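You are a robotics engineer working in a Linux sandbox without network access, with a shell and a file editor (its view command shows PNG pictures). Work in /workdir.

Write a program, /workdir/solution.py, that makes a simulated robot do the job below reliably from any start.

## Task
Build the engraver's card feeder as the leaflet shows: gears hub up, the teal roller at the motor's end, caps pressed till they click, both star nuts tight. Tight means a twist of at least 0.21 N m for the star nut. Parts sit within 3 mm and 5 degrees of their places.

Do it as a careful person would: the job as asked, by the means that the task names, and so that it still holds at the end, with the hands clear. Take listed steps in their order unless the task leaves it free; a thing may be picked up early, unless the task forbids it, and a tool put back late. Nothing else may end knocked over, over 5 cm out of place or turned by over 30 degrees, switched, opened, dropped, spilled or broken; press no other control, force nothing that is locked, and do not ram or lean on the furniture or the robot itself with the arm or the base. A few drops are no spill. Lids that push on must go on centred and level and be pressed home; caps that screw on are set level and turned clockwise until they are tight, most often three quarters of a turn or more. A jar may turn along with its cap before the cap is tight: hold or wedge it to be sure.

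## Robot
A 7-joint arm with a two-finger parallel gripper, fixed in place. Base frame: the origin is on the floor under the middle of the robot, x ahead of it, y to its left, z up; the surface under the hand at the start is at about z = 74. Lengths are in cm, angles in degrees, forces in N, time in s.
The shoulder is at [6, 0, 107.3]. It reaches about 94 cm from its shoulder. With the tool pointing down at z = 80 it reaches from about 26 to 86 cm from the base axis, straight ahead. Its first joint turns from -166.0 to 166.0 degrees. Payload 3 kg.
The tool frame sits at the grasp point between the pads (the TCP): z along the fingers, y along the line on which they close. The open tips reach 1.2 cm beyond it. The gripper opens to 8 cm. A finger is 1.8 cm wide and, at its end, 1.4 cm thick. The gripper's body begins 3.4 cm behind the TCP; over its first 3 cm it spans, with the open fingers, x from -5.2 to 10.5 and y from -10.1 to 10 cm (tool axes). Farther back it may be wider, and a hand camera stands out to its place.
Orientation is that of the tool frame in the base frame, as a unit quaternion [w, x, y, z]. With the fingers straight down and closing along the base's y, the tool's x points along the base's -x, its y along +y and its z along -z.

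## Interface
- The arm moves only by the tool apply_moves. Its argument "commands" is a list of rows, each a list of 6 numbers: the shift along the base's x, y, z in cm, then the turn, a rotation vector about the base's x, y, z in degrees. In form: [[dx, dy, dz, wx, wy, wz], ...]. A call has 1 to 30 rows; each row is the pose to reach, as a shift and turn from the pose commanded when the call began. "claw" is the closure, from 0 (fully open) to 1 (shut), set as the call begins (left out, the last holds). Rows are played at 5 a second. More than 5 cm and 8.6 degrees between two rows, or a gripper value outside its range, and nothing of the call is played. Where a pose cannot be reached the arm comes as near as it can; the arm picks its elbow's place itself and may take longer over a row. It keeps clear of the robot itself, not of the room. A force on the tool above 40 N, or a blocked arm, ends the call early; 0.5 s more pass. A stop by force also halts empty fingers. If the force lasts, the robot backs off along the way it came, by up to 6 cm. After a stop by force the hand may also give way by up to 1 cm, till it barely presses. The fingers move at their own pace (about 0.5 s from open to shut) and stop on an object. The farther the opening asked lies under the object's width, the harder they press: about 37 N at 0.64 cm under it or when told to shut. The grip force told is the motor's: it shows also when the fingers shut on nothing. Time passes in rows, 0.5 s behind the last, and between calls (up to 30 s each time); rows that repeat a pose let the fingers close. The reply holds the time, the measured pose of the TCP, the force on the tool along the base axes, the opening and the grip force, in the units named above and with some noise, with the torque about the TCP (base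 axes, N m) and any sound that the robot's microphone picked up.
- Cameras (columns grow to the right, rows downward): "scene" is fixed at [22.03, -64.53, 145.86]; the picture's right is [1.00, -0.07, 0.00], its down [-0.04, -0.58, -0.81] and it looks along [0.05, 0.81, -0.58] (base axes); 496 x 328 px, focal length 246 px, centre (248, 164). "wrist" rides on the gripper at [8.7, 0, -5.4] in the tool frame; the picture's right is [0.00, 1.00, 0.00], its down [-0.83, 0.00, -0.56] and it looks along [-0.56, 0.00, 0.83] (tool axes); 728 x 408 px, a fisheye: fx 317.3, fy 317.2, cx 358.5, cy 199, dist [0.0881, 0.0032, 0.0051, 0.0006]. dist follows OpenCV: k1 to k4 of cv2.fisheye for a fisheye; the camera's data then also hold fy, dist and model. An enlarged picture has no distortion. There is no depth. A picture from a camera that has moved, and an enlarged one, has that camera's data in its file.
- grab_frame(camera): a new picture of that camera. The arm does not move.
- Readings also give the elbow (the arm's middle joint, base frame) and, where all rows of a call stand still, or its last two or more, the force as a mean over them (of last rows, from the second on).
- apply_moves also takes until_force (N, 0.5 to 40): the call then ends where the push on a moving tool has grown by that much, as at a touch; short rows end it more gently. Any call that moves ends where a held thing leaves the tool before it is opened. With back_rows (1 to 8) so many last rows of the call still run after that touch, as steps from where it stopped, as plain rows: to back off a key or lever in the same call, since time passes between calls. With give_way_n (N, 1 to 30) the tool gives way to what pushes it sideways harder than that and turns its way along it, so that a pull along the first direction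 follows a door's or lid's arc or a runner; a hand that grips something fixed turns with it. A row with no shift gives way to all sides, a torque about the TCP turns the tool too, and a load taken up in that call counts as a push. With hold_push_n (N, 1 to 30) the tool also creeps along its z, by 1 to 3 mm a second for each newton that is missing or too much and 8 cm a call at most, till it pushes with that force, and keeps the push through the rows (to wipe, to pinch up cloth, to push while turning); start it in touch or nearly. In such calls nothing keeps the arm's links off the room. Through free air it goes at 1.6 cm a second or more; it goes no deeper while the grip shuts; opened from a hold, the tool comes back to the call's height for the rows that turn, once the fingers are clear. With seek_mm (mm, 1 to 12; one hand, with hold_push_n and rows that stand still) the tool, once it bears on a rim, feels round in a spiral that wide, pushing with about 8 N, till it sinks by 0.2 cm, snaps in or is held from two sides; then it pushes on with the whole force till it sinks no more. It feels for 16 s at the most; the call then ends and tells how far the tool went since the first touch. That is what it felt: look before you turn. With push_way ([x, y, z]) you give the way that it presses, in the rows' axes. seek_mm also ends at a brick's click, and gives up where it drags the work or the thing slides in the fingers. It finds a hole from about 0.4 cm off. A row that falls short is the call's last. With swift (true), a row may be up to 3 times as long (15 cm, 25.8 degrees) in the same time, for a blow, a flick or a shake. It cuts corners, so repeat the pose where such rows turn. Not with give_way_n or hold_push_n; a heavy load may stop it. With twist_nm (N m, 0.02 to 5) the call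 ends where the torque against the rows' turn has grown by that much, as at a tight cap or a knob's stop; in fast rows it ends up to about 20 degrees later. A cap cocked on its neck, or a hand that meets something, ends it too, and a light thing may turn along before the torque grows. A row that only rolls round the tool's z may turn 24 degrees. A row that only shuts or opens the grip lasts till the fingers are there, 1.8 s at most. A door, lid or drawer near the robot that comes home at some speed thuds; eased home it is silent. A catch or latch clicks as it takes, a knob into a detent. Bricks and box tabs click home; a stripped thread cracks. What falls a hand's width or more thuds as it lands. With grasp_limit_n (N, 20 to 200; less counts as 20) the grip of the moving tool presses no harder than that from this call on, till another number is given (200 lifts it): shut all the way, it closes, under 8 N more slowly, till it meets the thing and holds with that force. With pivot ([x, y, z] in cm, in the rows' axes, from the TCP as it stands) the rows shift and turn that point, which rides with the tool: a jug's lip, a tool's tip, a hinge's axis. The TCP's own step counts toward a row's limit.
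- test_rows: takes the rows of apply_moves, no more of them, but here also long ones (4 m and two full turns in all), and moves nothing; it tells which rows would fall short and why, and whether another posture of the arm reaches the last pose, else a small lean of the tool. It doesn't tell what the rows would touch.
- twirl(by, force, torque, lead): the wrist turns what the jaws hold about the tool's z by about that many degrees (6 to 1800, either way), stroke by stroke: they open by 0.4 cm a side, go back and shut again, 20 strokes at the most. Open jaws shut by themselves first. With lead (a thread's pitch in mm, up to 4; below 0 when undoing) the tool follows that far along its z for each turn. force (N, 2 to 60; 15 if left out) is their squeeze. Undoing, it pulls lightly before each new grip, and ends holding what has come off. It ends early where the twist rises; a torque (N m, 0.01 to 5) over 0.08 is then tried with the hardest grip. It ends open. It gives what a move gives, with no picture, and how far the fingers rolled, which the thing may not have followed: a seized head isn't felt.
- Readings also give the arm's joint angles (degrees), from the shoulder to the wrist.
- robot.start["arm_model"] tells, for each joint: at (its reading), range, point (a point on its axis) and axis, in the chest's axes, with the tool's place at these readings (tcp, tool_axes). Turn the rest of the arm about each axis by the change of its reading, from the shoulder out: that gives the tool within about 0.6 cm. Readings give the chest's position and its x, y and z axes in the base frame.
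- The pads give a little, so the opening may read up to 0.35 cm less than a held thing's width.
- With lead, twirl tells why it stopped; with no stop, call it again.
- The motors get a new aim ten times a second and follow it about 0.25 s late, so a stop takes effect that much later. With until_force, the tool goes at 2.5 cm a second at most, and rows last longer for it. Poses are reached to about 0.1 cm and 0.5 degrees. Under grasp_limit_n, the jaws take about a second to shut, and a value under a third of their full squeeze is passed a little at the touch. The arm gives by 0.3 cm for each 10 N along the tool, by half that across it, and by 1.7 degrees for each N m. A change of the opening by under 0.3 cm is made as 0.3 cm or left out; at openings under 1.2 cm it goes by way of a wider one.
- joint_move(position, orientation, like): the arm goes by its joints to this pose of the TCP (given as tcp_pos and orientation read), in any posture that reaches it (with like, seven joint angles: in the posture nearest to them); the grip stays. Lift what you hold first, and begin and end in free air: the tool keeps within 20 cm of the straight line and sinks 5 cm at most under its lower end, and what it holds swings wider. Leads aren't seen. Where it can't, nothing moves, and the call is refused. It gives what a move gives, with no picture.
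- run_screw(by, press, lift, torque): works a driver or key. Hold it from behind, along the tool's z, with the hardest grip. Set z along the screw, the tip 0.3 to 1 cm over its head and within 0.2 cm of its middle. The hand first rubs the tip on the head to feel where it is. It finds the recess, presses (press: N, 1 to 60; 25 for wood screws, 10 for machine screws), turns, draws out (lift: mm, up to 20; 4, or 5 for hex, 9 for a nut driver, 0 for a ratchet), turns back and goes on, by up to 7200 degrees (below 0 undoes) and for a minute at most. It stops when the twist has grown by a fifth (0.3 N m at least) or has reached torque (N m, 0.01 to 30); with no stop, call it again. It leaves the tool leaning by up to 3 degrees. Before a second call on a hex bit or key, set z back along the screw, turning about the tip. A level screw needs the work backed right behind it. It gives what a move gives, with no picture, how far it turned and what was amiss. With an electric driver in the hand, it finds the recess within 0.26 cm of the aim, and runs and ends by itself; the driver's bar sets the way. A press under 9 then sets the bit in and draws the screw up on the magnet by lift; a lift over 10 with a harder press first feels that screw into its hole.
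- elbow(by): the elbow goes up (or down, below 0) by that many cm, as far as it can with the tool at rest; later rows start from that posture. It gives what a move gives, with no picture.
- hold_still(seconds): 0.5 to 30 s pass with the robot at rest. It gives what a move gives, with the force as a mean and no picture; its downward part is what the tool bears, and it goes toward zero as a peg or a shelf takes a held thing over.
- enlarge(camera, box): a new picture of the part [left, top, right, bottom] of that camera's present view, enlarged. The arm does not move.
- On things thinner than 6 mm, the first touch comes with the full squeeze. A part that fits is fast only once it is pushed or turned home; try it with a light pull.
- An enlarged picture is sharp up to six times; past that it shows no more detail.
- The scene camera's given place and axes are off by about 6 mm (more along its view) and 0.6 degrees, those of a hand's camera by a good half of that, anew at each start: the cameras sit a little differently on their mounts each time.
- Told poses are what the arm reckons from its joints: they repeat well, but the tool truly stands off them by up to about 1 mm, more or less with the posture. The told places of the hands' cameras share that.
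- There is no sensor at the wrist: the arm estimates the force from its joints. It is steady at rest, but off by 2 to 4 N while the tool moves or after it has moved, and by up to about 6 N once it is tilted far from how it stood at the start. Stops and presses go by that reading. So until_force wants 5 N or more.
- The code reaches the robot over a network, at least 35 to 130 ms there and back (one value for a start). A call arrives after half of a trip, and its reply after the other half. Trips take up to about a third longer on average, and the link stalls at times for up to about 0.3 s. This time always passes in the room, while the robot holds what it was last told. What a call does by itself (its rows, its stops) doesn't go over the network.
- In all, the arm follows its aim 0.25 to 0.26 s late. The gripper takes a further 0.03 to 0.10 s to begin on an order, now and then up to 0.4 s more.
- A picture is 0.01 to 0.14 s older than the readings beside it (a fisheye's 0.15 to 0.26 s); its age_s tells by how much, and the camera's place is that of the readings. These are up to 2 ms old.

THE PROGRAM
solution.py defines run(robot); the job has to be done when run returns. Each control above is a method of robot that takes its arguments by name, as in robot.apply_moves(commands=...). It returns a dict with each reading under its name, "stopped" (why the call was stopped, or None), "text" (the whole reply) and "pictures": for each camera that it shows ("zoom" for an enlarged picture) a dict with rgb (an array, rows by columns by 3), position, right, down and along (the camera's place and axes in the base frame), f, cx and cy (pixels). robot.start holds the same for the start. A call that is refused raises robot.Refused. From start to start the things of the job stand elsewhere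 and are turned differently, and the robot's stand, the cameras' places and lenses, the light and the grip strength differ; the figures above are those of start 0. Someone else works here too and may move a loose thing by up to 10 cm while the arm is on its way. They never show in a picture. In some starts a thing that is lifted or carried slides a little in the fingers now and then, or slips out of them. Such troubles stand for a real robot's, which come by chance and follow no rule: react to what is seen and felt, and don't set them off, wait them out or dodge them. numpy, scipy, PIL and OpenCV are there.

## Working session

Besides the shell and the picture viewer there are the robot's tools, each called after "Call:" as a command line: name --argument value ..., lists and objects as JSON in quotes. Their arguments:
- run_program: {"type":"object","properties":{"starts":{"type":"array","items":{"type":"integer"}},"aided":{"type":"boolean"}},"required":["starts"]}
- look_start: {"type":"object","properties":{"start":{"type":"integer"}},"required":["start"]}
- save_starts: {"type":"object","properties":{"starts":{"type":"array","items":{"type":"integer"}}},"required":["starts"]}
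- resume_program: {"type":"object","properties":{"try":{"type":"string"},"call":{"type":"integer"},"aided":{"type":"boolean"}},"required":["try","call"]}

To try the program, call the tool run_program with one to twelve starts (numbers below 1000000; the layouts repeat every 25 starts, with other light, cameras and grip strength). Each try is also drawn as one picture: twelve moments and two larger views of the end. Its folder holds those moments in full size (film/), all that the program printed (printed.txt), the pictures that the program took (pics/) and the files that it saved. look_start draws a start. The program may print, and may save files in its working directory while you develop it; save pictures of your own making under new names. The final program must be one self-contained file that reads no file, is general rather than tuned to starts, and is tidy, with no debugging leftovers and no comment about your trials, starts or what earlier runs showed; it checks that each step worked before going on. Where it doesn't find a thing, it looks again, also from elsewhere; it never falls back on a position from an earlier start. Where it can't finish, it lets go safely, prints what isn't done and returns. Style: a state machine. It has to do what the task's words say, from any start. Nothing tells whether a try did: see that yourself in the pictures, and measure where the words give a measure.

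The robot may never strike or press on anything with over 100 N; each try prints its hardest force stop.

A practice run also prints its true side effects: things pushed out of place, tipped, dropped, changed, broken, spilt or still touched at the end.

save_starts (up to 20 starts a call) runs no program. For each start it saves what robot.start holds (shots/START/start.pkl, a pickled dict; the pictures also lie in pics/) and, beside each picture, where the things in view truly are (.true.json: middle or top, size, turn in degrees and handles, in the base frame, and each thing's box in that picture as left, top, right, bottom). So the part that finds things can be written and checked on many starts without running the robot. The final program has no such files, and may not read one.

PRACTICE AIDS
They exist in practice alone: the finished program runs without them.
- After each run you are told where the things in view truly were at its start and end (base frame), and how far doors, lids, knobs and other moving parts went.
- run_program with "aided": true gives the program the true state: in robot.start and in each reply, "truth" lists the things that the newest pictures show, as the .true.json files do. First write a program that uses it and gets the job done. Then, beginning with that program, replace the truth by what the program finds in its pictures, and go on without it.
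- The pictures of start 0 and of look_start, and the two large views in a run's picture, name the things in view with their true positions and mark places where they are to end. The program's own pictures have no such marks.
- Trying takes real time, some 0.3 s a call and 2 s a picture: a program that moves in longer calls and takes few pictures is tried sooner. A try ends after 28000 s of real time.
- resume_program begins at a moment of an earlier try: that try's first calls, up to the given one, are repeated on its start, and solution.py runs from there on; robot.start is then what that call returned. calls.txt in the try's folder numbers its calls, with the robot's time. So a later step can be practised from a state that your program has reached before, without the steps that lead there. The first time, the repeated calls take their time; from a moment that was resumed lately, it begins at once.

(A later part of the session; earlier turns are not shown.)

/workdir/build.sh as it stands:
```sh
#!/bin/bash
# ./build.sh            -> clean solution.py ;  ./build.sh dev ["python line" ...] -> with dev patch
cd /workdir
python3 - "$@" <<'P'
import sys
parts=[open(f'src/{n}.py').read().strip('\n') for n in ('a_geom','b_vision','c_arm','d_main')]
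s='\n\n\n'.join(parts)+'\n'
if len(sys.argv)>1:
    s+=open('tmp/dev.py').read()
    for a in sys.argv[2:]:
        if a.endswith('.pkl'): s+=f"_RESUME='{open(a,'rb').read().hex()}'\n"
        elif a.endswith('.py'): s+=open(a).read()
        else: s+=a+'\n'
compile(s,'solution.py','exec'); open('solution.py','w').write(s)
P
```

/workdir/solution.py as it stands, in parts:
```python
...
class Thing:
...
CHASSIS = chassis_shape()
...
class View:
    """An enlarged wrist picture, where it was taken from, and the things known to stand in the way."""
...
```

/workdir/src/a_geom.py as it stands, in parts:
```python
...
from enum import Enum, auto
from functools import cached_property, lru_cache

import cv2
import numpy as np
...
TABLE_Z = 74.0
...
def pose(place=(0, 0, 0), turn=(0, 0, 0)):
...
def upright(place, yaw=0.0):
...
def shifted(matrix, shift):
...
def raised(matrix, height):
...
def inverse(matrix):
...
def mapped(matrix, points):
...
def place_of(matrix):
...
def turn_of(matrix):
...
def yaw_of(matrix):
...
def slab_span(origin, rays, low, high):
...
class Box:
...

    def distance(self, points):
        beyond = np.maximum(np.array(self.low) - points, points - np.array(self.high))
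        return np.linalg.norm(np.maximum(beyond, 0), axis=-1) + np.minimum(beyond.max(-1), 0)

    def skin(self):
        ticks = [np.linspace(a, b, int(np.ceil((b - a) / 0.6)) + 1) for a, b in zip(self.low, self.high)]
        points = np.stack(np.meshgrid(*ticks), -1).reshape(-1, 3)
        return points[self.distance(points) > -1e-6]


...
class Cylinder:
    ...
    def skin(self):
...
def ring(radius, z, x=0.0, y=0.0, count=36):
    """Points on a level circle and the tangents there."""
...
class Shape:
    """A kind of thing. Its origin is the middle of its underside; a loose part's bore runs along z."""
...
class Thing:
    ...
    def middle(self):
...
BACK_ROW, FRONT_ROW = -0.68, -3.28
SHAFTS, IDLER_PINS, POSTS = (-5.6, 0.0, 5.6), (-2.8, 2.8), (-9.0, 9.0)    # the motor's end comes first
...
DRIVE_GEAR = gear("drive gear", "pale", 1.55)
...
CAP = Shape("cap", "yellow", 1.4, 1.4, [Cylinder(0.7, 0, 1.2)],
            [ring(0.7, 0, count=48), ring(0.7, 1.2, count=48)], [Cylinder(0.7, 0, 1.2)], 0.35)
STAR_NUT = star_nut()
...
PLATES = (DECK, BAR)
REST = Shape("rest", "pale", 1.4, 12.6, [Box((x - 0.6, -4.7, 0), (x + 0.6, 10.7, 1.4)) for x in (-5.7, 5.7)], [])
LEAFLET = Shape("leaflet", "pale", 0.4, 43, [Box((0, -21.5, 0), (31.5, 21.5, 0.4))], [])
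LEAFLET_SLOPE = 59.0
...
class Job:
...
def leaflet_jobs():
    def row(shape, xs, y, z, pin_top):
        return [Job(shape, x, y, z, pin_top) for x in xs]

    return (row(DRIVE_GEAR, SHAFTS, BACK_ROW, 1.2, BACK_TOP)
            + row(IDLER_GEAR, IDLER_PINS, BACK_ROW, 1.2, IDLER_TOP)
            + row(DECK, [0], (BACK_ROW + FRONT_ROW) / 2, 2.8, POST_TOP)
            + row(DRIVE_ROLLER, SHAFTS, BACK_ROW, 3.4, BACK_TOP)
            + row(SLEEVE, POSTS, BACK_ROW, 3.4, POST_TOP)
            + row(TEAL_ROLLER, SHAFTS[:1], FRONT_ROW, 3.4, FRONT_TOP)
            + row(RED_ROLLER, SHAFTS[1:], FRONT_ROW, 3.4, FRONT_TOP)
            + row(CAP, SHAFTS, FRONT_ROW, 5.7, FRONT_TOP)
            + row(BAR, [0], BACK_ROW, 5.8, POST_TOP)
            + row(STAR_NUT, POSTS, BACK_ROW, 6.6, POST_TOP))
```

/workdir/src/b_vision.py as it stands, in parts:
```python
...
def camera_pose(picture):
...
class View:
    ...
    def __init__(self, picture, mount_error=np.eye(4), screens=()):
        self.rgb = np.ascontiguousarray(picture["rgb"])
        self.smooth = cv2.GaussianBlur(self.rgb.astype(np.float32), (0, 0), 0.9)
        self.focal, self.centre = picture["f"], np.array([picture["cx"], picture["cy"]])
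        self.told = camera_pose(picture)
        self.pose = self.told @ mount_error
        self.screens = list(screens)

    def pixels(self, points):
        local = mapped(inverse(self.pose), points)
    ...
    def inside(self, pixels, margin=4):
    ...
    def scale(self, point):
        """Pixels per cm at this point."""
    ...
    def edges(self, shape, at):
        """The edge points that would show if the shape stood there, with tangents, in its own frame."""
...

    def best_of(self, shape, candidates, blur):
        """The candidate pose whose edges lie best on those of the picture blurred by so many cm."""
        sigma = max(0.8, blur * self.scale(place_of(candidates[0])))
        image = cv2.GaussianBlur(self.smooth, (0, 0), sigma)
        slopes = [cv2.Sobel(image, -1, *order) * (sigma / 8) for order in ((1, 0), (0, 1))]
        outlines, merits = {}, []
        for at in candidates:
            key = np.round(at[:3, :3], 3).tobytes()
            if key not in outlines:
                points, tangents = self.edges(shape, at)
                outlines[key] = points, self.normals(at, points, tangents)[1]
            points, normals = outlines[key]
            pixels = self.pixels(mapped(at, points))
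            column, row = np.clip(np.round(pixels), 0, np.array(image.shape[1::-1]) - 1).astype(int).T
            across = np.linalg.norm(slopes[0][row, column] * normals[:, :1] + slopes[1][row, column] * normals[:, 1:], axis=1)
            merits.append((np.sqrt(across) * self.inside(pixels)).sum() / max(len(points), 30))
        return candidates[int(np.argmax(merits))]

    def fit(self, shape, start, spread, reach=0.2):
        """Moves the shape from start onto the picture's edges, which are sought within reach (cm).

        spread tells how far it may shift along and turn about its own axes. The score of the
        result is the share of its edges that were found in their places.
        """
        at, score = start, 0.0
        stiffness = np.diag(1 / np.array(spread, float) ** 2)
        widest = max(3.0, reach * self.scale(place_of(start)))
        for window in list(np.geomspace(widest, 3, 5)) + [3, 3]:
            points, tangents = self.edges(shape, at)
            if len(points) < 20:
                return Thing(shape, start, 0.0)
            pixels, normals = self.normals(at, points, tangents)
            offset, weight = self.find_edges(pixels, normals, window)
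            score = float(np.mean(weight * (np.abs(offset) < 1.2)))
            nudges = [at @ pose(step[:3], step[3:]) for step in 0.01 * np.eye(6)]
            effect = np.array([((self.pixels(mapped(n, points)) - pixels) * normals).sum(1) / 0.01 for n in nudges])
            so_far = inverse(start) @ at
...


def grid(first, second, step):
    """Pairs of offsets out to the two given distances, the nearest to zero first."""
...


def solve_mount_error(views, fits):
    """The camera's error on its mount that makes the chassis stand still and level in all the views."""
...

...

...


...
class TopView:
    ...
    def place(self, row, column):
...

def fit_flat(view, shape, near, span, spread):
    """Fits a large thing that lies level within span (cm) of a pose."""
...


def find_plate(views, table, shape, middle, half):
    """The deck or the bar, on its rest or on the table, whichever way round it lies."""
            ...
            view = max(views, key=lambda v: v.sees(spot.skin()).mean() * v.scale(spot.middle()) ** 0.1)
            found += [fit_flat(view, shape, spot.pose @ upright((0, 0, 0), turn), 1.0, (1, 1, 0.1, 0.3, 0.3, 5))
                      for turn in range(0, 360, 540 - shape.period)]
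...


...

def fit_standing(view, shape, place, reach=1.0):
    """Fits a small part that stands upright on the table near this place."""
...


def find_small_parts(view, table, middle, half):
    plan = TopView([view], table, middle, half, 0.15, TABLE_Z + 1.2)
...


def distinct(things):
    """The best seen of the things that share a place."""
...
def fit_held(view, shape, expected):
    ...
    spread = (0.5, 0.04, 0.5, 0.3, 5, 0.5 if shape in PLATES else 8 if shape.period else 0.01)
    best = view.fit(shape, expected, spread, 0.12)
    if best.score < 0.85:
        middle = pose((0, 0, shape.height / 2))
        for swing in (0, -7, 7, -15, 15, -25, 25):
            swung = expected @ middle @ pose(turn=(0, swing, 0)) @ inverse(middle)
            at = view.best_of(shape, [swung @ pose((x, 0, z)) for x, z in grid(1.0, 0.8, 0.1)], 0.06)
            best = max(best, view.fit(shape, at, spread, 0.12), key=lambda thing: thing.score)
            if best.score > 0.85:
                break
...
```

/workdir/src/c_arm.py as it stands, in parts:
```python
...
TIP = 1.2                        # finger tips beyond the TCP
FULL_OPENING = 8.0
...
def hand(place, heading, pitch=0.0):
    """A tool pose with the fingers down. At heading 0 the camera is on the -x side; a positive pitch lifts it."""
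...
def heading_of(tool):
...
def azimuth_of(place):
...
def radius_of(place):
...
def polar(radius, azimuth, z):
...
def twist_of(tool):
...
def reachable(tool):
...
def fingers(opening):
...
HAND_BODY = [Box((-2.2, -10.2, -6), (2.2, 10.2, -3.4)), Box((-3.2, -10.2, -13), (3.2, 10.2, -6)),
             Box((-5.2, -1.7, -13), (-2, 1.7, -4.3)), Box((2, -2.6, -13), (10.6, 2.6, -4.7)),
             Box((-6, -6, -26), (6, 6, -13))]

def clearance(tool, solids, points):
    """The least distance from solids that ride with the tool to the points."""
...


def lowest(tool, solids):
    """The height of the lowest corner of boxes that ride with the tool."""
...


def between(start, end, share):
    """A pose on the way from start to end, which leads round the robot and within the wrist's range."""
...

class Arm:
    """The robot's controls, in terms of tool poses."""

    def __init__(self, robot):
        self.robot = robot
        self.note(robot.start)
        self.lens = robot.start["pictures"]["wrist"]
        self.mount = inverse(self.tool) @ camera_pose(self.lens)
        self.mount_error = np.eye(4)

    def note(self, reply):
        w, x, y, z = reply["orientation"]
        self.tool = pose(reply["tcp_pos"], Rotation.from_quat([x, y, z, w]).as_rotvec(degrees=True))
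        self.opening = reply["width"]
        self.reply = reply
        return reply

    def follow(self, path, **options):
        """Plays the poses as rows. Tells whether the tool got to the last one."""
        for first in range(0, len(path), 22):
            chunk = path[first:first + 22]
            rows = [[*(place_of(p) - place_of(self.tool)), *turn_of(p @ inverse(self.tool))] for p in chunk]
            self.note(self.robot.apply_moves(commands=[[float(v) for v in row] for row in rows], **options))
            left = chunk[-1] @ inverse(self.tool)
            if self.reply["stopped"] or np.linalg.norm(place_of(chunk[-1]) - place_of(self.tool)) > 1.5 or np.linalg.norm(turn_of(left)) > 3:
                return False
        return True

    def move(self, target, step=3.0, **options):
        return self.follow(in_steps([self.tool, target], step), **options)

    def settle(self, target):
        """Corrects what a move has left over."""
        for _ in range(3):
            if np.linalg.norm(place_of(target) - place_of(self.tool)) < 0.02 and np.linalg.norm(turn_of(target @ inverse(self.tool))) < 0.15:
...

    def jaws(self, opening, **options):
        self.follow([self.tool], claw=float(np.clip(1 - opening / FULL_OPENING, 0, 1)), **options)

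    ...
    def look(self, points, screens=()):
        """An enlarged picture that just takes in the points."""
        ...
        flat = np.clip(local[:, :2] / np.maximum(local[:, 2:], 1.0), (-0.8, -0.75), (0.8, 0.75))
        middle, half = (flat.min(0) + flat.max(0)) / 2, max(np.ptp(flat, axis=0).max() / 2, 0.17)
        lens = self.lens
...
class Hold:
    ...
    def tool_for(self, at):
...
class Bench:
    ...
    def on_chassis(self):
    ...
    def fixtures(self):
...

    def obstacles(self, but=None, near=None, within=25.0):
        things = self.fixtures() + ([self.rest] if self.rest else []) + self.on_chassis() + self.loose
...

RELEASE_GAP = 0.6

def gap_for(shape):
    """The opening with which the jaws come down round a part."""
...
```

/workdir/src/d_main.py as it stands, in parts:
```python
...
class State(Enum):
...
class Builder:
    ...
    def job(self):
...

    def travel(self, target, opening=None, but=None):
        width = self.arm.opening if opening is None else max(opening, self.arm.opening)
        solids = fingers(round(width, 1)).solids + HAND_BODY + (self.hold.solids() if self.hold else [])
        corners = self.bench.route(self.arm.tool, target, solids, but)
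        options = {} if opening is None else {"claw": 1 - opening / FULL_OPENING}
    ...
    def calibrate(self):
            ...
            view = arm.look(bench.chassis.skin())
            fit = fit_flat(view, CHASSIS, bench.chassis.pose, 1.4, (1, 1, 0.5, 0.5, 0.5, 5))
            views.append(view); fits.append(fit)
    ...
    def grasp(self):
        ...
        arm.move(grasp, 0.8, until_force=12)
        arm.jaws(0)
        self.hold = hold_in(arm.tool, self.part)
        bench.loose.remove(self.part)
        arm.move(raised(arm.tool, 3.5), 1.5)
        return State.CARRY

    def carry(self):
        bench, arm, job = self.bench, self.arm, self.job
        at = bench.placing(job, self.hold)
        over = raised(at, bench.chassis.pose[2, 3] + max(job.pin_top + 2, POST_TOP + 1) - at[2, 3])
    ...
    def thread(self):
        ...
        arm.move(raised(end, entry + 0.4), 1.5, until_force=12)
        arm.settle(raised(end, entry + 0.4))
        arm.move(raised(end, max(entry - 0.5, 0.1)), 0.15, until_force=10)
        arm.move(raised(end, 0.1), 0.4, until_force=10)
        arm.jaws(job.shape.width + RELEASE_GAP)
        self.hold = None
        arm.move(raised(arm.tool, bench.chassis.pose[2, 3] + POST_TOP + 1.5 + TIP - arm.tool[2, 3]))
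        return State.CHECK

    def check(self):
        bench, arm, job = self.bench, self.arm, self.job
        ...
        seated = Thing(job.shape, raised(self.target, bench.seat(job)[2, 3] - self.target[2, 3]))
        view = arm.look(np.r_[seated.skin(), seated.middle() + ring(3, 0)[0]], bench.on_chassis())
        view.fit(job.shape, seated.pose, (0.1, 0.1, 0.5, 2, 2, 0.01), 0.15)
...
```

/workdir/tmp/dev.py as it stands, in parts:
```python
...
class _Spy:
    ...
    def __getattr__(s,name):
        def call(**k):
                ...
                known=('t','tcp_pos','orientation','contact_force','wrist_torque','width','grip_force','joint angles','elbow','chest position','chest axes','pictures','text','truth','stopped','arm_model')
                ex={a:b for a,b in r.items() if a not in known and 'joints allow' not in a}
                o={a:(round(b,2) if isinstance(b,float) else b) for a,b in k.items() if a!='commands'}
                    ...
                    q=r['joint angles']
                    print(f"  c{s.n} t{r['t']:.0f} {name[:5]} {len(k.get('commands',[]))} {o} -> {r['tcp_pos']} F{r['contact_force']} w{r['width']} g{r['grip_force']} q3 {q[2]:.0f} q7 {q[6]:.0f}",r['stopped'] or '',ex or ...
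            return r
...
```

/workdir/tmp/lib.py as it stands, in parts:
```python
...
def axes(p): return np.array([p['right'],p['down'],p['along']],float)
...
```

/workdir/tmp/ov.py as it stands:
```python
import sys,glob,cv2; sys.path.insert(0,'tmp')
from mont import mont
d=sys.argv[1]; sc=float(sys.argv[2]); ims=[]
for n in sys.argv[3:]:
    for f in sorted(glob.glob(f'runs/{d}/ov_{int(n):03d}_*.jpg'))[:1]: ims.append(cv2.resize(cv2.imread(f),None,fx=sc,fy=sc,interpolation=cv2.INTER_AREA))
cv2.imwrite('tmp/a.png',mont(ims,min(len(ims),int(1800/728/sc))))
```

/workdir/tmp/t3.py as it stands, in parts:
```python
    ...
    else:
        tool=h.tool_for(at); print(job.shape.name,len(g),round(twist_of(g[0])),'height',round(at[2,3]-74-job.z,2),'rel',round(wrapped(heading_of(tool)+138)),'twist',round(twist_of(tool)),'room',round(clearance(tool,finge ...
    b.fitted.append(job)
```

```bash
cd /workdir
python3 - <<'E'
s=open('/workdir/src/a_geom.py').read()
s=s.replace("row(DRIVE_GEAR, SHAFTS, BACK_ROW, 1.2,","row(DRIVE_GEAR, SHAFTS, BACK_ROW, 1.3,").replace("IDLER_PINS, BACK_ROW, 1.2,","IDLER_PINS, BACK_ROW, 1.3,")
s=s.replace('''    def distance(self, points):
        beyond = np.maximum(np.array(self.low) - points, points - np.array(self.high))
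        return np.linalg.norm(np.maximum(beyond, 0), axis=-1) + np.minimum(beyond.max(-1), 0)

''','')
s=s.replace("return points[self.distance(points) > -1e-6]","return points[((points == self.low) | (points == self.high)).any(1)]")
s=s.replace('''LEAFLET = Shape("leaflet", "pale", 0.4, 43, [Box((0, -21.5, 0), (31.5, 21.5, 0.4))], [])''','''LEAFLET = Shape("leaflet", "pale", 0.6, 43.4, [Box((0, -21.7, 0.5), (31.5, 21.7, 0.6))], [])''')
open('/workdir/src/a_geom.py','w').write(s)

s=open('/workdir/src/c_arm.py').read()
a=s.index('def clearance'); b=s.index('def lowest')
s=s[:a]+'''def lift_needed(tool, solids, points, beside, below=0.2):
    """How far the tool must rise for boxes that ride with it to clear the points by these margins."""
    local, margin = mapped(inverse(tool), points), np.array([beside, beside, below])
    lift = 0.0
    for box in solids:
        enter, leave = slab_span(local, -tool[2, :3], box.low - margin, box.high + margin)
        enter, leave = enter.max(1), leave.min(1)
        lift = leave[enter < leave].max(initial=lift)
    return lift


'''+s[b:]
a=s.index('class Arm:'); b=s.index('    def jaws')
s=s[:a]+'''class Arm:
    """The robot's controls, in terms of tool poses."""

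    def __init__(self, robot):
        self.robot = robot
        self.note(robot.start)
        self.aim = self.tool                    # the commanded pose, from which rows are counted
        self.lens = robot.start["pictures"]["wrist"]
        self.mount = inverse(self.tool) @ camera_pose(self.lens)
        self.mount_error = np.eye(4)

    def note(self, reply):
        w, x, y, z = reply["orientation"]
        self.tool = pose(reply["tcp_pos"], Rotation.from_quat([x, y, z, w]).as_rotvec(degrees=True))
        self.opening = reply["width"]
        self.reply = reply

    def follow(self, path, **options):
        """Plays the poses as rows. Tells whether the tool got to the last one."""
        for first in range(0, len(path), 22):
            chunk = path[first:first + 22]
            self.note(self.robot.apply_moves(commands=[step_to(self.aim, p).tolist() for p in chunk], **options))
            left = step_to(self.tool, chunk[-1])
            if self.reply["stopped"] or np.linalg.norm(left[:3]) > 1.5 or np.linalg.norm(left[3:]) > 3:
                self.aim = self.tool
                return False
            under_load = np.linalg.norm(self.reply["contact_force"]) > 5
            self.aim = stepped(chunk[-1], (0.0 if under_load else -0.4) * left)
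        return True

    def move(self, target, step=3.0, **options):
        return self.follow(in_steps([self.aim, target], step), **options)

'''+s[b:]
s=s.replace("self.follow([self.tool], claw","self.follow([self.aim], claw")
a=s.index('def between'); b=s.index('class Arm:')
s=s[:a]+'''def step_to(start, end):
    """The shift and the turn from one pose to another, as a row."""
    return np.r_[place_of(end) - place_of(start), turn_of(end @ inverse(start))]


def stepped(start, step):
    return pose(place_of(start) + step[:3], step[3:]) @ shifted(start, -place_of(start))


def between(start, end, share):
    """A pose on the way from start to end, which leads round the robot and within the wrist's range."""
    ends = np.array([(radius_of(place_of(p)), azimuth_of(place_of(p)), p[2, 3], twist_of(p)) for p in (start, end)])
    radius, azimuth, z, twist = ends[0] + share * (ends[1] - ends[0])
    first, last = (upright((0, 0, 0), -heading_of(p)) @ shifted(p, -place_of(p)) for p in (start, end))
    return upright(polar(radius, azimuth, z), azimuth + twist) @ stepped(first, share * step_to(first, last))


def in_steps(corners, step, turn_step=7.5):
    """Poses along the corners, without the first, evenly spaced by at most the two steps."""
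    legs = [step_to(a, b) for a, b in zip(corners, corners[1:])]
    marks = np.cumsum([0] + [max(np.linalg.norm(leg[:3]) / step, np.linalg.norm(leg[3:]) / turn_step, 1e-6) for leg in legs])
    spots = np.interp(np.linspace(0, marks[-1], int(np.ceil(marks[-1])) + 1)[1:-1], marks, np.arange(len(marks)))
    return [stepped(corners[int(spot)], spot % 1 * legs[int(spot)]) for spot in spots] + [corners[-1]]


'''+s[b:]
a=s.index('    def obstacles'); b=s.index('RELEASE_GAP = 0.6')
s=s[:a]+'''    def obstacles(self, but=None):
        things = self.fixtures() + ([self.rest] if self.rest else []) + self.on_chassis() + self.loose
        return np.concatenate([np.zeros((0, 3))] + [thing.skin() for thing in things if thing is not but])

    def route(self, start, end, solids):
        """Corners of a way from start to end that passes over whatever stands between."""
        points = self.obstacles()
        length = np.linalg.norm(place_of(end) - place_of(start)) / 1.5 + abs(twist_of(end) - twist_of(start)) / 7
        way = [between(start, end, share) for share in np.linspace(0, 1, int(length) + 2)]
        lifts = np.array([lift_needed(p, solids, nearby(points, p), 1.2, 0.7) for p in way])
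        steps = np.abs(np.arange(len(way))[:, None] - np.arange(len(way)))
        lifts = (lifts - 1.5 * np.maximum(steps - 1, 0)).max(1)
        return [start] + [raised(p, lift) for p, lift in zip(way, lifts)] + [end]

    def grasps(self, thing):
        """Tool poses in which the jaws can take the thing where it lies, the best first."""
        shape = thing.shape
        points = nearby(self.obstacles(thing), thing.pose, 28)
        solids = fingers(gap_for(shape)).solids + HAND_BODY
        headings = yaw_of(thing.pose) + np.arange(0, 360, min(shape.period, 180) or 10)
        offsets = (2.8, -2.8, 7.9, -7.9) if shape in PLATES else (0.0,)
        options = []
        for pitch in (0, -7, 7, -14, 14, -21, 21, -28, 28, 36):
            for heading, offset in product(headings, offsets):
                tool = hand(mapped(thing.pose, (offset, 0, shape.grip_z + TIP)), heading, pitch)
                tool = raised(tool, max(0.0, TABLE_Z + 0.2 - lowest(tool, solids[:2])))
                if reachable(tool) and lowest(tool, HAND_BODY) > TABLE_Z + 0.7:
                    room = next((m for m in (1.2, 0.8, 0.5, 0.25, 0.05) if not lift_needed(tool, solids, points, m)), 0)
                    cost = abs(pitch) / 7 + abs(offset) / 3 + abs(twist_of(tool) - 20) / 150 - 2 * room
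                    options += [(cost, tool)] if room else []
            if len(options) > 12:
                break
        return [tool for _, tool in sorted(options, key=lambda option: option[0])]

    def placing(self, job, hold):
        """The best pose for the held part on its pin, as near to its seat as the hand allows, or None."""
        seat = self.seat(job)
        points = nearby(self.obstacles(), seat)
        points = points[points[:, 2] > seat[2, 3] - 4]
        solids = fingers(round(job.shape.width + RELEASE_GAP, 1)).solids + HAND_BODY
        highest = 0.0 if job.shape in (CAP, STAR_NUT) else job.pin_top - job.z - 0.45
        options = []
        for turn in range(0, 360, job.shape.period if job.shape in PLATES else 5):
            at = seat @ upright((0, 0, 0), turn)
            tool = hold.tool_for(at)
            if reachable(tool) and reachable(raised(tool, 8)):
                for room in (0.6, 0.4, 0.25, 0.12):
                    lift = lift_needed(tool, solids, points, room)
                    cost = 0.3 * lift + 0.25 / room + ((twist_of(tool) - 40) / 200) ** 2
                    options += [(cost, raised(at, lift))] if lift <= highest else []
        return min(options, key=lambda option: option[0])[1] if options else None


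def nearby(points, at, reach=22.0):
    return points[np.linalg.norm(points[:, :2] - at[:2, 3], axis=1) < reach]


'''+s[b:]
open('/workdir/src/c_arm.py','w').write(s)
s=open('/workdir/src/a_geom.py').read()
s=s.replace("from functools import cached_property, lru_cache\n","from functools import cached_property, lru_cache\nfrom itertools import product\n")
open('/workdir/src/a_geom.py','w').write(s)

s=open('/workdir/src/d_main.py').read()
s=s.replace("def travel(self, target, opening=None, but=None)","def travel(self, target, opening=None)").replace("self.bench.route(self.arm.tool, target, solids, but)","self.bench.route(self.arm.aim, target, solids)")
s=s.replace("        arm.settle(raised(end, entry + 0.4))\n","")
s=s.replace('''        arm.jaws(0)
''','''        arm.jaws(0)
        if arm.opening < shape.width - 0.5:
            arm.jaws(gap_for(shape))
            self.travel(raised(arm.tool, 20), FULL_OPENING)
            view = arm.look(middle + ring(14, 0)[0], bench.fixtures())
            bench.loose.remove(self.part)
            bench.loose = distinct(bench.loose + find_small_parts(view, table, middle, 16))
            return State.CHOOSE
''')
s=s.replace('''        arm.move(raised(end, 0.1), 0.4, until_force=10)
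''','''        arm.move(raised(end, 0.1), 0.4, until_force=10)
        if job.shape in (CAP, STAR_NUT):
            self.fasten(end)
''')
s=s.replace('''    def check(self):''','''    def fasten(self, end):
        pass

    def check(self):''')
s=s.replace("view = arm.look(np.r_[seated.skin(), seated.middle() + ring(3, 0)[0]], bench.on_chassis())","view = arm.look(np.r_[seated.skin(), seated.middle() + ring(3, 0)[0]], bench.on_chassis() + [bench.chassis])")
open('/workdir/src/d_main.py','w').write(s)
E
sed -i 's/round(clearance(tool,fingers(round(job.shape.width+.6,1)).solids+HAND_BODY,b.obstacles()),2)/max(m for m in (0,.12,.25,.4,.6) if m==0 or lift_needed(tool,fingers(round(job.shape.width+.6,1)).solids+HAND_BODY,b.obstacles(),m)<1e-6)/' tmp/t3.py
sed -i "s/ex={a:b for a,b in r.items() if a not in known and 'joints allow' not in a}/ex={a:b for a,b in r.items() if a not in known and 'joints allow' not in a and not a.startswith('stopped') and a!='mean force'}/; s/r\['stopped'\] or ''/(r['stopped'] or '')[:70]/" tmp/dev.py
./build.sh dev "_STOP=14; _VERB=False"; python3 tmp/t3.py
```

```text
drive gear 27 15 height 2.1 rel -50 twist 129 room 0.6 0.01 0.71
drive gear 27 15 height 1.35 rel -130 twist 48 room 0.6 0.01 0.73
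drive gear 27 15 height 2.1 rel -130 twist 48 room 0.6 0.01 0.74
idler gear 27 15 height 0.3 rel -180 twist -2 room 0.25 0.01 0.77
idler gear 27 15 height 0.8 rel -170 twist 8 room 0.25 0.01 0.78
deck 16 62 height -0.0 rel -180 twist -3 room 0.25 0.0 0.03
drive roller 27 15 height 0.55 rel -135 twist 44 room 0.6 0.01 0.96
drive roller 27 15 height 0.0 rel -130 twist 48 room 0.6 0.01 1.02
drive roller 27 15 height 0.0 rel -130 twist 48 room 0.6 0.01 1.08
spacer sleeve 27 15 height 0.0 rel -155 twist 24 room 0.6 0.01 1.14
spacer sleeve 27 15 height 0.0 rel -155 twist 23 room 0.6 0.01 1.13
teal roller 27 15 height 0.0 rel -95 twist 81 room 0.4 0.01 1.16
red roller 27 15 height 0.0 rel -95 twist 80 room 0.4 0.01 1.19
red roller 27 15 height 0.0 rel -95 twist 80 room 0.4 0.01 1.4
cap 27 15 height 0.0 rel -135 twist 41 room 0.6 0.01 0.8
cap 27 15 height 0.0 rel -135 twist 40 room 0.6 0.01 0.79
cap 27 15 height 0.0 rel -135 twist 40 room 0.6 0.01 0.8
bearing bar 16 62 height -0.0 rel -180 twist -2 room 0.6 0.01 0.06
star nut 16 5 height -0.0 rel -140 twist 39 room 0.6 0.0 0.83
star nut 16 5 height -0.0 rel -140 twist 38 room 0.6 0.0 0.81
```

Call:
run_program --starts '[0]'

```text
start 0: the program crashed; ended at 178 s after 106 calls; force stops 0; side effects: cf idler0 is still touched; picture: runs/013_start0/film.png
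truly, at the start (base frame, cm): feeder chassis middle [42.4, 33.8, 78.1], turned -138.0 degrees; feeder deck middle [31.2, 64.5, 75.7], turned -65.0 degrees; bearing bar middle [38.3, 67.7, 75.8], turned -65.0 degrees; drive gear middle [44.6, 52.1, 74.6], turned -22.0 degrees; drive roller middle [52.3, 18.3, 75.1], turned -48.0 degrees; cleaning roller middle [60.2, 31.0, 75.1], turned 82.0 degrees; drive gear middle [22.3, 43.0, 74.6], turned -126.0 degrees; drive roller middle [53.1, 11.5, 75.1], turned -105.0 degrees; pinch roller middle [67.6, 5.8, 75.1], turned -162.0 degrees; drive gear middle [26.6, 52.5, 74.6], turned -73.0 degrees; drive roller middle [58.8, 5.7, 75.1], turned -170.0 degrees; pinch roller middle [51.3, 26.0, 75.1], turned -92.0 degrees; idler gear middle [34.5, 49.6, 74.6], turned -56.0 degrees; spacer sleeve middle [63.6, 8.4, 75.2], turned -153.0 degrees; idler gear middle [13.0, 59.2, 74.6], turned -153.0 degrees; spacer sleeve middle [65.0, 25.9, 75.2], turned 89.0 degrees
truly, at the end (base frame, cm): 
, 84.19] F[-0.9, -0.4, 0.0] w0.0 g29.0 q3 14 q7 -41 stopped in row 8: the held thing left the tool; the commanded pose is  
   v16 fit chassis 0.36 [42.42 34.03 73.84] yaw -137.1 lean 0.2 moved [-0.079  0.058 -0.186][ 0.03 -0.01  0.06]
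   v17 held drive gear 0.00 [40.39 35.56 82.70] yaw 92.4 lean 0.2 local [-0.016  0.01   1.492] exp [-0.016  0.01   1.492]
THREAD drive gear c64 cpu29
  c67 t119 apply 7 {'until_force': 10} -> [41.97, 34.56, 82.25] F[0.1, -0.3, 0.9] w0.0 g28.3 q3 12 q7 -42 stopped in row 7: the force on the tool changed by as much as was aske 
  c68 t120 apply 11 {'until_force': 10} -> [41.98, 34.55, 82.25] F[1.0, -0.2, 0.7] w0.0 g28.7 q3 12 q7 -42 stopped in row 3: the force on the tool changed by as much as was aske 
CHECK drive gear c70 cpu29
   v18 fit drive gear 0.08 [42.05 34.51 75.14] yaw 92.9 lean 1.3 moved [-0.032 -0.093  0.002][ 0.2  -1.43 -0.  ]
CHOOSE drive gear c73 cpu29
GRASP drive gear c73 cpu29
   v19 small drive g 0.93
CARRY drive gear c80 cpu32
   v20 fit chassis 0.81 [42.55 34.00 73.84] yaw -137.2 lean 0.1 moved [-0.073  0.112  0.005][-0.11  0.02 -0.07]
   v21 held drive gear 0.17 [37.72 31.86 81.48] yaw 92.9 lean 12.0 local [-1.109  0.069  2.889] exp [0.026 0.    1.51 ]
THREAD drive gear c85 cpu36
CHECK drive gear c91 cpu36
   v22 fit drive gear 0.16 [38.01 30.72 75.16] yaw 142.8 lean 0.1 moved [-0.009 -0.04   0.026][ 0.03  0.07 -0.  ]
CHOOSE idler gear c94 cpu36
GRASP idler gear c94 cpu36
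   v23 small idler g 0.87
CARRY idler gear c101 cpu40
   v24 fit chassis 0.40 [42.53 33.84 73.80] yaw -137.2 lean 0.3 moved [ 0.123  0.103 -0.043][ 0.21 -0.12  0.06]
   v25 held idler gear 0.22 [44.39 36.69 82.99] yaw 37.7 lean 7.5 local [-0.347  0.077  1.406] exp [0.061 0.027 1.541]
THREAD idler gear c106 cpu45
Traceback (most recent call last):
  File "solution.py", line 1131, in run
    prev=state; state=getattr(b,state.name.lower())()
                      ~~~~~~~~~~~~~~~~~~~~~~~~~~~~~^^
  File "solution.py", line 1017, in thread
    end = self.hold.tool_for(self.target)
  File "solution.py", line 799, in tool_for
    return at @ inverse(self.local)
           ~~~^~~~~~~~~~~~~~~~~~~~~
ValueError: matmul: Input operand 0 does not have enough dimensions (has 0, gufunc core with signature (n?,k),(k,m?)->(n?,m?) requires 1)
```

```bash
cd /workdir && sed -n 17,42p runs/013_start0/printed.txt | cut -c1-200; sed -n 50,64p runs/013_start0/calls.txt | tr '\n' ';'; python3 tmp/ov.py 013_start0 0.6 13 14 15 16 20 21 24 25
```

```text
CHOOSE drive gear c31 cpu17
GRASP drive gear c31 cpu17
   v11 small drive g 0.95
CARRY drive gear c38 cpu20
   v12 fit chassis 0.87 [42.33 34.02 74.02] yaw -137.2 lean 0.1 moved [ 0.102 -0.265 -0.032][ 0.13 -0.11  0.84]
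   v13 held drive gear 0.23 [43.80 38.46 81.25] yaw 171.8 lean 9.5 local [-2.486  0.058  3.343] exp [-1.000e-03  1.000e-03  1.475e+00]
THREAD drive gear c43 cpu23
CHECK drive gear c49 cpu23
   v14 fit drive gear 0.20 [45.94 38.32 75.37] yaw 27.8 lean 1.9 moved [-0.025  0.008  0.046][-0.31 -1.79 -0.  ]
CHOOSE drive gear c52 cpu23
GRASP drive gear c52 cpu23
   v15 small drive g 0.86
CARRY drive gear c59 cpu25
  c60 t111 apply 8 {} -> [40.39, 35.55, 84.19] F[-0.9, -0.4, 0.0] w0.0 g29.0 q3 14 q7 -41 stopped in row 8: the held thing left the tool; the commanded pose is  
   v16 fit chassis 0.36 [42.42 34.03 73.84] yaw -137.1 lean 0.2 moved [-0.079  0.058 -0.186][ 0.03 -0.01  0.06]
   v17 held drive gear 0.00 [40.39 35.56 82.70] yaw 92.4 lean 0.2 local [-0.016  0.01   1.492] exp [-0.016  0.01   1.492]
THREAD drive gear c64 cpu29
  c67 t119 apply 7 {'until_force': 10} -> [41.97, 34.56, 82.25] F[0.1, -0.3, 0.9] w0.0 g28.3 q3 12 q7 -42 stopped in row 7: the force on the tool changed by as much as was aske 
  c68 t120 apply 11 {'until_force': 10} -> [41.98, 34.55, 82.25] F[1.0, -0.2, 0.7] w0.0 g28.7 q3 12 q7 -42 stopped in row 3: the force on the tool changed by as much as was aske 
CHECK drive gear c70 cpu29
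   v18 fit drive gear 0.08 [42.05 34.51 75.14] yaw 92.9 lean 1.3 moved [-0.032 -0.093  0.002][ 0.2  -1.43 -0.  ]
CHOOSE drive gear c73 cpu29
GRASP drive gear c73 cpu29
   v19 small drive g 0.93
CARRY drive gear c80 cpu32
   v20 fit chassis 0.81 [42.55 34.00 73.84] yaw -137.2 lean 0.1 moved [-0.073  0.112  0.005][-0.11  0.02 -0.07]
50 94.5 s apply_moves;51 95.7 s hold_still;52 95.8 s enlarge;53 99.3 s apply_moves;54 100.4 s hold_still;55 100.5 s enlarge;56 103.0 s apply_moves;57 105.0 s apply_moves;58 106.0 s apply_moves;59 107.2 s apply_moves;60 110.6 s apply_moves;61 111.7 s hold_still;62 111.8 s enlarge;63 113.0 s hold_still;64 113.1 s enlarge;
```

View /workdir/tmp/a.png

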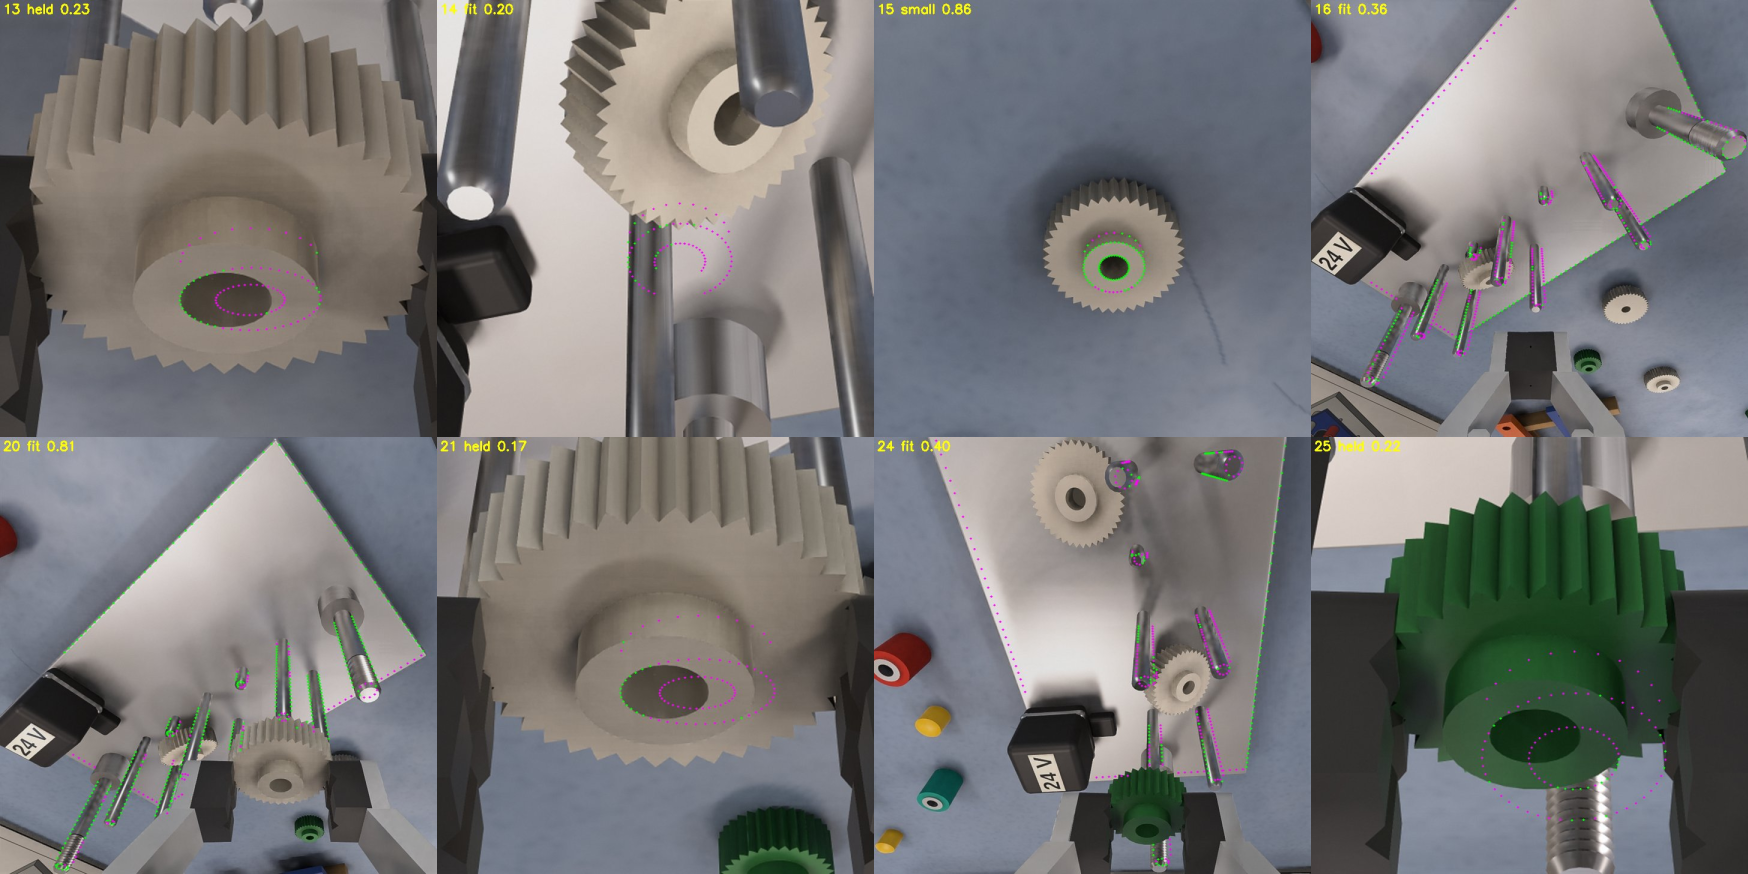

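```bash
cd /workdir && sed -n 1,16p runs/013_start0/printed.txt | cut -c1-200;  python3 tmp/ov.py 013_start0 0.6 7 8 9 10
```

```text
SURVEY drive gear c0 cpu0
CALIBRATE drive gear c19 cpu3
   v7 flat chassis 0.98 [42.64 33.89 73.78] yaw -137.3 lean 0.2
   v8 flat chassis 0.39 [42.34 34.13 73.51] yaw -138.8 lean 0.4
   v9 flat chassis 0.92 [42.30 33.90 73.75] yaw -137.3 lean 0.1
   v10 flat chassis 0.40 [42.75 33.71 74.20] yaw -139.0 lean 0.8
   v1 small idler g 0.88
   v2 small drive g 0.99, idler g 0.96, drive g 0.96, drive g 0.95, idler g 0.94
   v3 small teal ro 1.00, cap 1.00, cap 1.00, red rol 0.99, drive r 0.99, drive g 0.98, idler g 0.97, spacer  0.97, drive g 0.92
   v4 small red rol 1.00, teal ro 1.00, cap 1.00, cap 1.00, cap 1.00, red rol 0.99, star nu 0.99, drive r 0.99, drive r 0.98, spacer  0.98, drive r 0.97, star nu 0.96, spacer  0.96
   v5 small drive r 0.99, red rol 0.99, spacer  0.96
   v6 small 
   v1 plate deck 0.99 [31.40 64.58 75.34] yaw -64.8 lean 0.2
   v1 plate bearing bar 0.99 [38.46 67.90 75.37] yaw 115.2 lean 0.1
mount [-0.274  0.127 -0.287] [ 0.128  0.075 -0.063] chassis [42.58 33.89 74.05] yaw -138.0 lean 0.1 leaflet ('[62.00 49.00 74.00] yaw 40.4 lean 59.0', np.float32(0.984619))
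loose [('teal roller', [60.5, 31.1, 74.0]), ('cap', [55.3, 28.7, 74.0]), ('cap', [70.2, 30.0, 74.0]), ('red roller', [67.9, 5.8, 74.0]), ('cap', [81.7, 31.5, 74.0]), ('red roller', [51.5, 25.9, 74.0])
```

View /workdir/tmp/a.png

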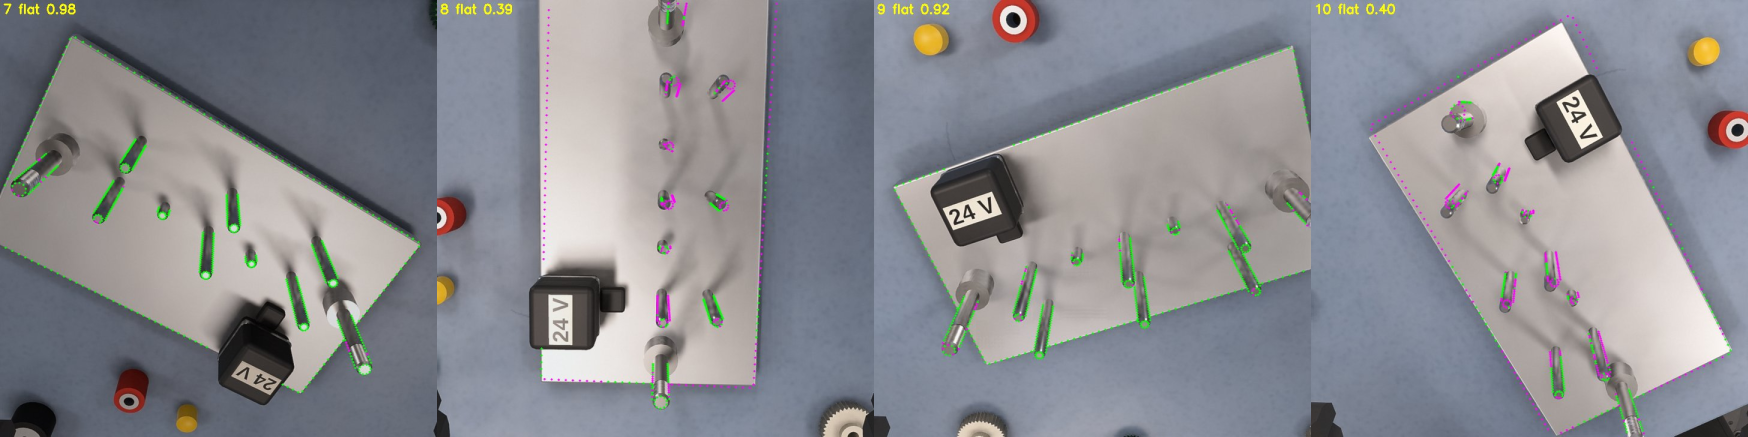

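```bash
cd /workdir
ls runs/013_start0/pics | head -20 | tr '\n' ' '; cat > tmp/off.py <<'E'
import sys,json,glob,pickle,time; sys.path.insert(0,'/workdir'); sys.path.insert(0,'/workdir/tmp')
from solution import *
import solution as S
from mont import mont
def pics(run):
    out=[]
    for f in sorted(glob.glob(f'/workdir/runs/{run}/pics/*zoom*.png')):
        out.append(f)
    return out
def pic(run,n):
    f=pics(run)[n-1]; d=json.load(open(f[:-4]+'.json')); d['rgb']=cv2.imread(f)[:,:,::-1].copy(); return d
def snap(run,i=0):
    return pickle.load(open(sorted(glob.glob(f'/workdir/runs/{run}/snap_*.pkl'))[i],'rb'))
E
cat > tmp/t4.py <<'E'
from off import *
d=snap('013_start0'); ch=Thing(CHASSIS,d['chassis'][1])
for n in (7,8,9,10):
    p=pic('013_start0',n); v=View(p)
    l=mapped(inverse(v.pose),ch.skin()); fl=l[:,:2]/l[:,2:]
    print(n,fl.min(0).round(2),fl.max(0).round(2),'window',(-v.centre/v.focal).round(2),((728-v.centre)/v.focal).round(2))
E
cd tmp && python3 t4.py
```

```text
000_scene.json 000_scene.png 000_wrist.json 000_wrist.png 005_zoom.json 005_zoom.png 008_zoom.json 008_zoom.png 012_zoom.json 012_zoom.png 016_zoom.json 016_zoom.png 019_zoom.json 019_zoom.png 023_zoom.json 023_zoom.png 027_zoom.json 027_zoom.png 031_zoom.json 031_zoom.png 7 [-0.44 -0.4 ] [0.36 0.29] window [-0.41 -0.46] [0.39 0.34]
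8 [-0.24 -0.41] [0.2  0.35] window [-0.39 -0.39] [0.39 0.39]
9 [-0.38 -0.36] [0.42 0.21] window [-0.41 -0.44] [0.38 0.34]
10 [-0.32 -0.41] [0.35 0.39] window [-0.43 -0.44] [0.39 0.37]
```

```bash
cd /workdir && python3 - <<'E'
s=open('/workdir/src/b_vision.py').read()
a=s.index('    def best_of'); b=s.index('    def fit(self')
s=s[:a]+'''    def slopes(self, sigma):
        sigma = round(max(0.8, sigma) * 2) / 2
        if sigma not in self.slope_maps:
            image = cv2.GaussianBlur(self.smooth, (0, 0), sigma)
            self.slope_maps[sigma] = [cv2.Sobel(image, -1, *order) * (sigma / 8) for order in ((1, 0), (0, 1))]
        return self.slope_maps[sigma]

    def best_shift(self, shape, at, shifts, blur):
        """Which of the shifts (base axes) lays the shape's edges best on those of the picture blurred by so many cm.

        Gives the merit and the shifted pose.
        """
        points, tangents = self.edges(shape, at)
        normals = self.normals(at, points, tangents)[1]
        right, down = self.slopes(blur * self.scale(place_of(at)))
        pixels = self.pixels(mapped(at, points) + shifts[:, None])
        column, row = np.moveaxis(np.clip(np.round(pixels), 0, np.array(self.rgb.shape[1::-1]) - 1).astype(int), -1, 0)
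        across = np.linalg.norm(right[row, column] * normals[:, :1] + down[row, column] * normals[:, 1:], axis=-1)
        merits = (np.sqrt(across) * self.inside(pixels)).sum(1) / max(len(points), 30)
        return merits.max(), shifted(at, shifts[merits.argmax()])

    def search(self, shape, starts, plane, span, step, spread, tries=3):
        """The best fit from any of the starts, each shifted by up to span within the plane of two axes."""
        ranked = [self.best_shift(shape, at, grid(span, step) @ plane, 0.6 * step) for at in starts]
        best = Thing(shape, starts[0], 0.0)
        for _, at in sorted(ranked, key=lambda pair: -pair[0])[:tries]:
            at = self.best_shift(shape, at, grid(step, step / 3) @ plane, 0.2 * step)[1]
            best = max(best, self.fit(shape, at, spread, 0.6 * step), key=lambda thing: thing.score)
            if best.score > 0.85:
                break
        return best

'''+s[b:]
s=s.replace("        self.screens = list(screens)\n","        self.screens = list(screens)\n        self.slope_maps = {}\n")
a=s.index('def grid'); b=s.index('def solve_mount_error')
s=s[:a]+'''LEVEL = np.eye(3)[:2]


def grid(span, step):
    ticks = np.arange(-round(span / step), round(span / step) + 1) * step
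    return np.stack(np.meshgrid(ticks, ticks), -1).reshape(-1, 2)


'''+s[b:]
a=s.index('def fit_flat'); b=s.index('def find_plate')
s=s[:a]+'''def fit_flat(view, shape, near, spread):
    """Fits a large thing that lies level within about 1.5 cm and 4 degrees of a pose."""
    starts = [near @ upright((0, 0, 0), turn) for turn in np.arange(-4, 4.1, 0.8)]
    return view.search(shape, starts, LEVEL, 1.6, 0.16, spread, tries=6)


'''+s[b:]
s=s.replace("upright((0, 0, 0), turn), 1.0, (1, 1, 0.1, 0.3, 0.3, 5))","upright((0, 0, 0), turn), (1, 1, 0.1, 0.3, 0.3, 5))")
a=s.index('def fit_standing'); b=s.index('def find_small_parts')
s=s[:a]+'''def fit_standing(view, shape, place):
    """Fits a small part that stands upright on the table near this place."""
    starts = [upright((*place[:2], TABLE_Z), yaw) for yaw in np.arange(0, shape.period or 1, 10)]
    return view.search(shape, starts, LEVEL, 1.0, 0.14, (1, 1, 0.07, 0.1, 0.1, 10 if shape.period else 0.01), tries=1)


'''+s[b:]
a=s.index('    best = view.fit(shape, expected, spread, 0.12)')
s=s[:a]+'''    best = view.fit(shape, expected, spread, 0.12)
    if best.score < 0.8:
        middle = pose((0, 0, shape.height / 2))
        starts = [expected @ middle @ pose(turn=(0, swing, 0)) @ inverse(middle) for swing in range(-30, 31, 5)]
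        slid = view.search(shape, starts, expected[:3, [0, 2]].T, 1.0, 0.08, spread, tries=5)
        best = max(best, slid, key=lambda thing: thing.score)
    return best
'''
open('/workdir/src/b_vision.py','w').write(s)
s=open('/workdir/src/c_arm.py').read()
s=s.replace("max(np.ptp(flat, axis=0).max() / 2, 0.17)","max(0.55 * np.ptp(flat, axis=0).max(), 0.17)")
open('/workdir/src/c_arm.py','w').write(s)
s=open('/workdir/src/d_main.py').read()
s=s.replace("bench.chassis.pose, 1.4, (1, 1, 0.5, 0.5, 0.5, 5))","bench.chassis.pose, (1, 1, 0.5, 0.5, 0.5, 5))")
open('/workdir/src/d_main.py','w').write(s)
E
./build.sh; cat > tmp/t4.py <<'E'
from off import *
rng=np.random.default_rng(0)
T=upright((42.42,33.85,74),-137.4)
for run in ('011_start0','013_start0'):
  for n in (7,8,9,10):
    v=View(pic(run,n)); o=[]; t0=time.time()
    for k in range(8):
        st=T@upright((*rng.uniform(-1,1,2),rng.uniform(-.3,.3)),rng.uniform(-3,3))
        o.append(fit_flat(v,CHASSIS,st,(1,1,.5,.5,.5,5)).score)
    print(run,n,np.round(o,2),round((time.time()-t0)/8,1))
E
cd tmp && python3 t4.py
```

```text
011_start0 7 [0.98 0.98 0.98 0.98 0.98 0.98 0.98 0.98] 1.0
011_start0 8 [0.93 0.93 0.93 0.93 0.93 0.93 0.93 0.93] 0.9
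011_start0 9 [0.95 0.95 0.95 0.95 0.95 0.95 0.95 0.95] 0.8
011_start0 10 [0.88 0.88 0.88 0.89 0.88 0.88 0.88 0.88] 0.9
013_start0 7 [0.98 0.98 0.98 0.98 0.98 0.98 0.98 0.98] 0.9
013_start0 8 [0.96 0.96 0.96 0.96 0.96 0.96 0.95 0.96] 0.7
013_start0 9 [0.92 0.93 0.92 0.93 0.92 0.93 0.92 0.92] 0.9
013_start0 10 [0.87 0.87 0.87 0.87 0.87 0.87 0.87 0.87] 0.9
```

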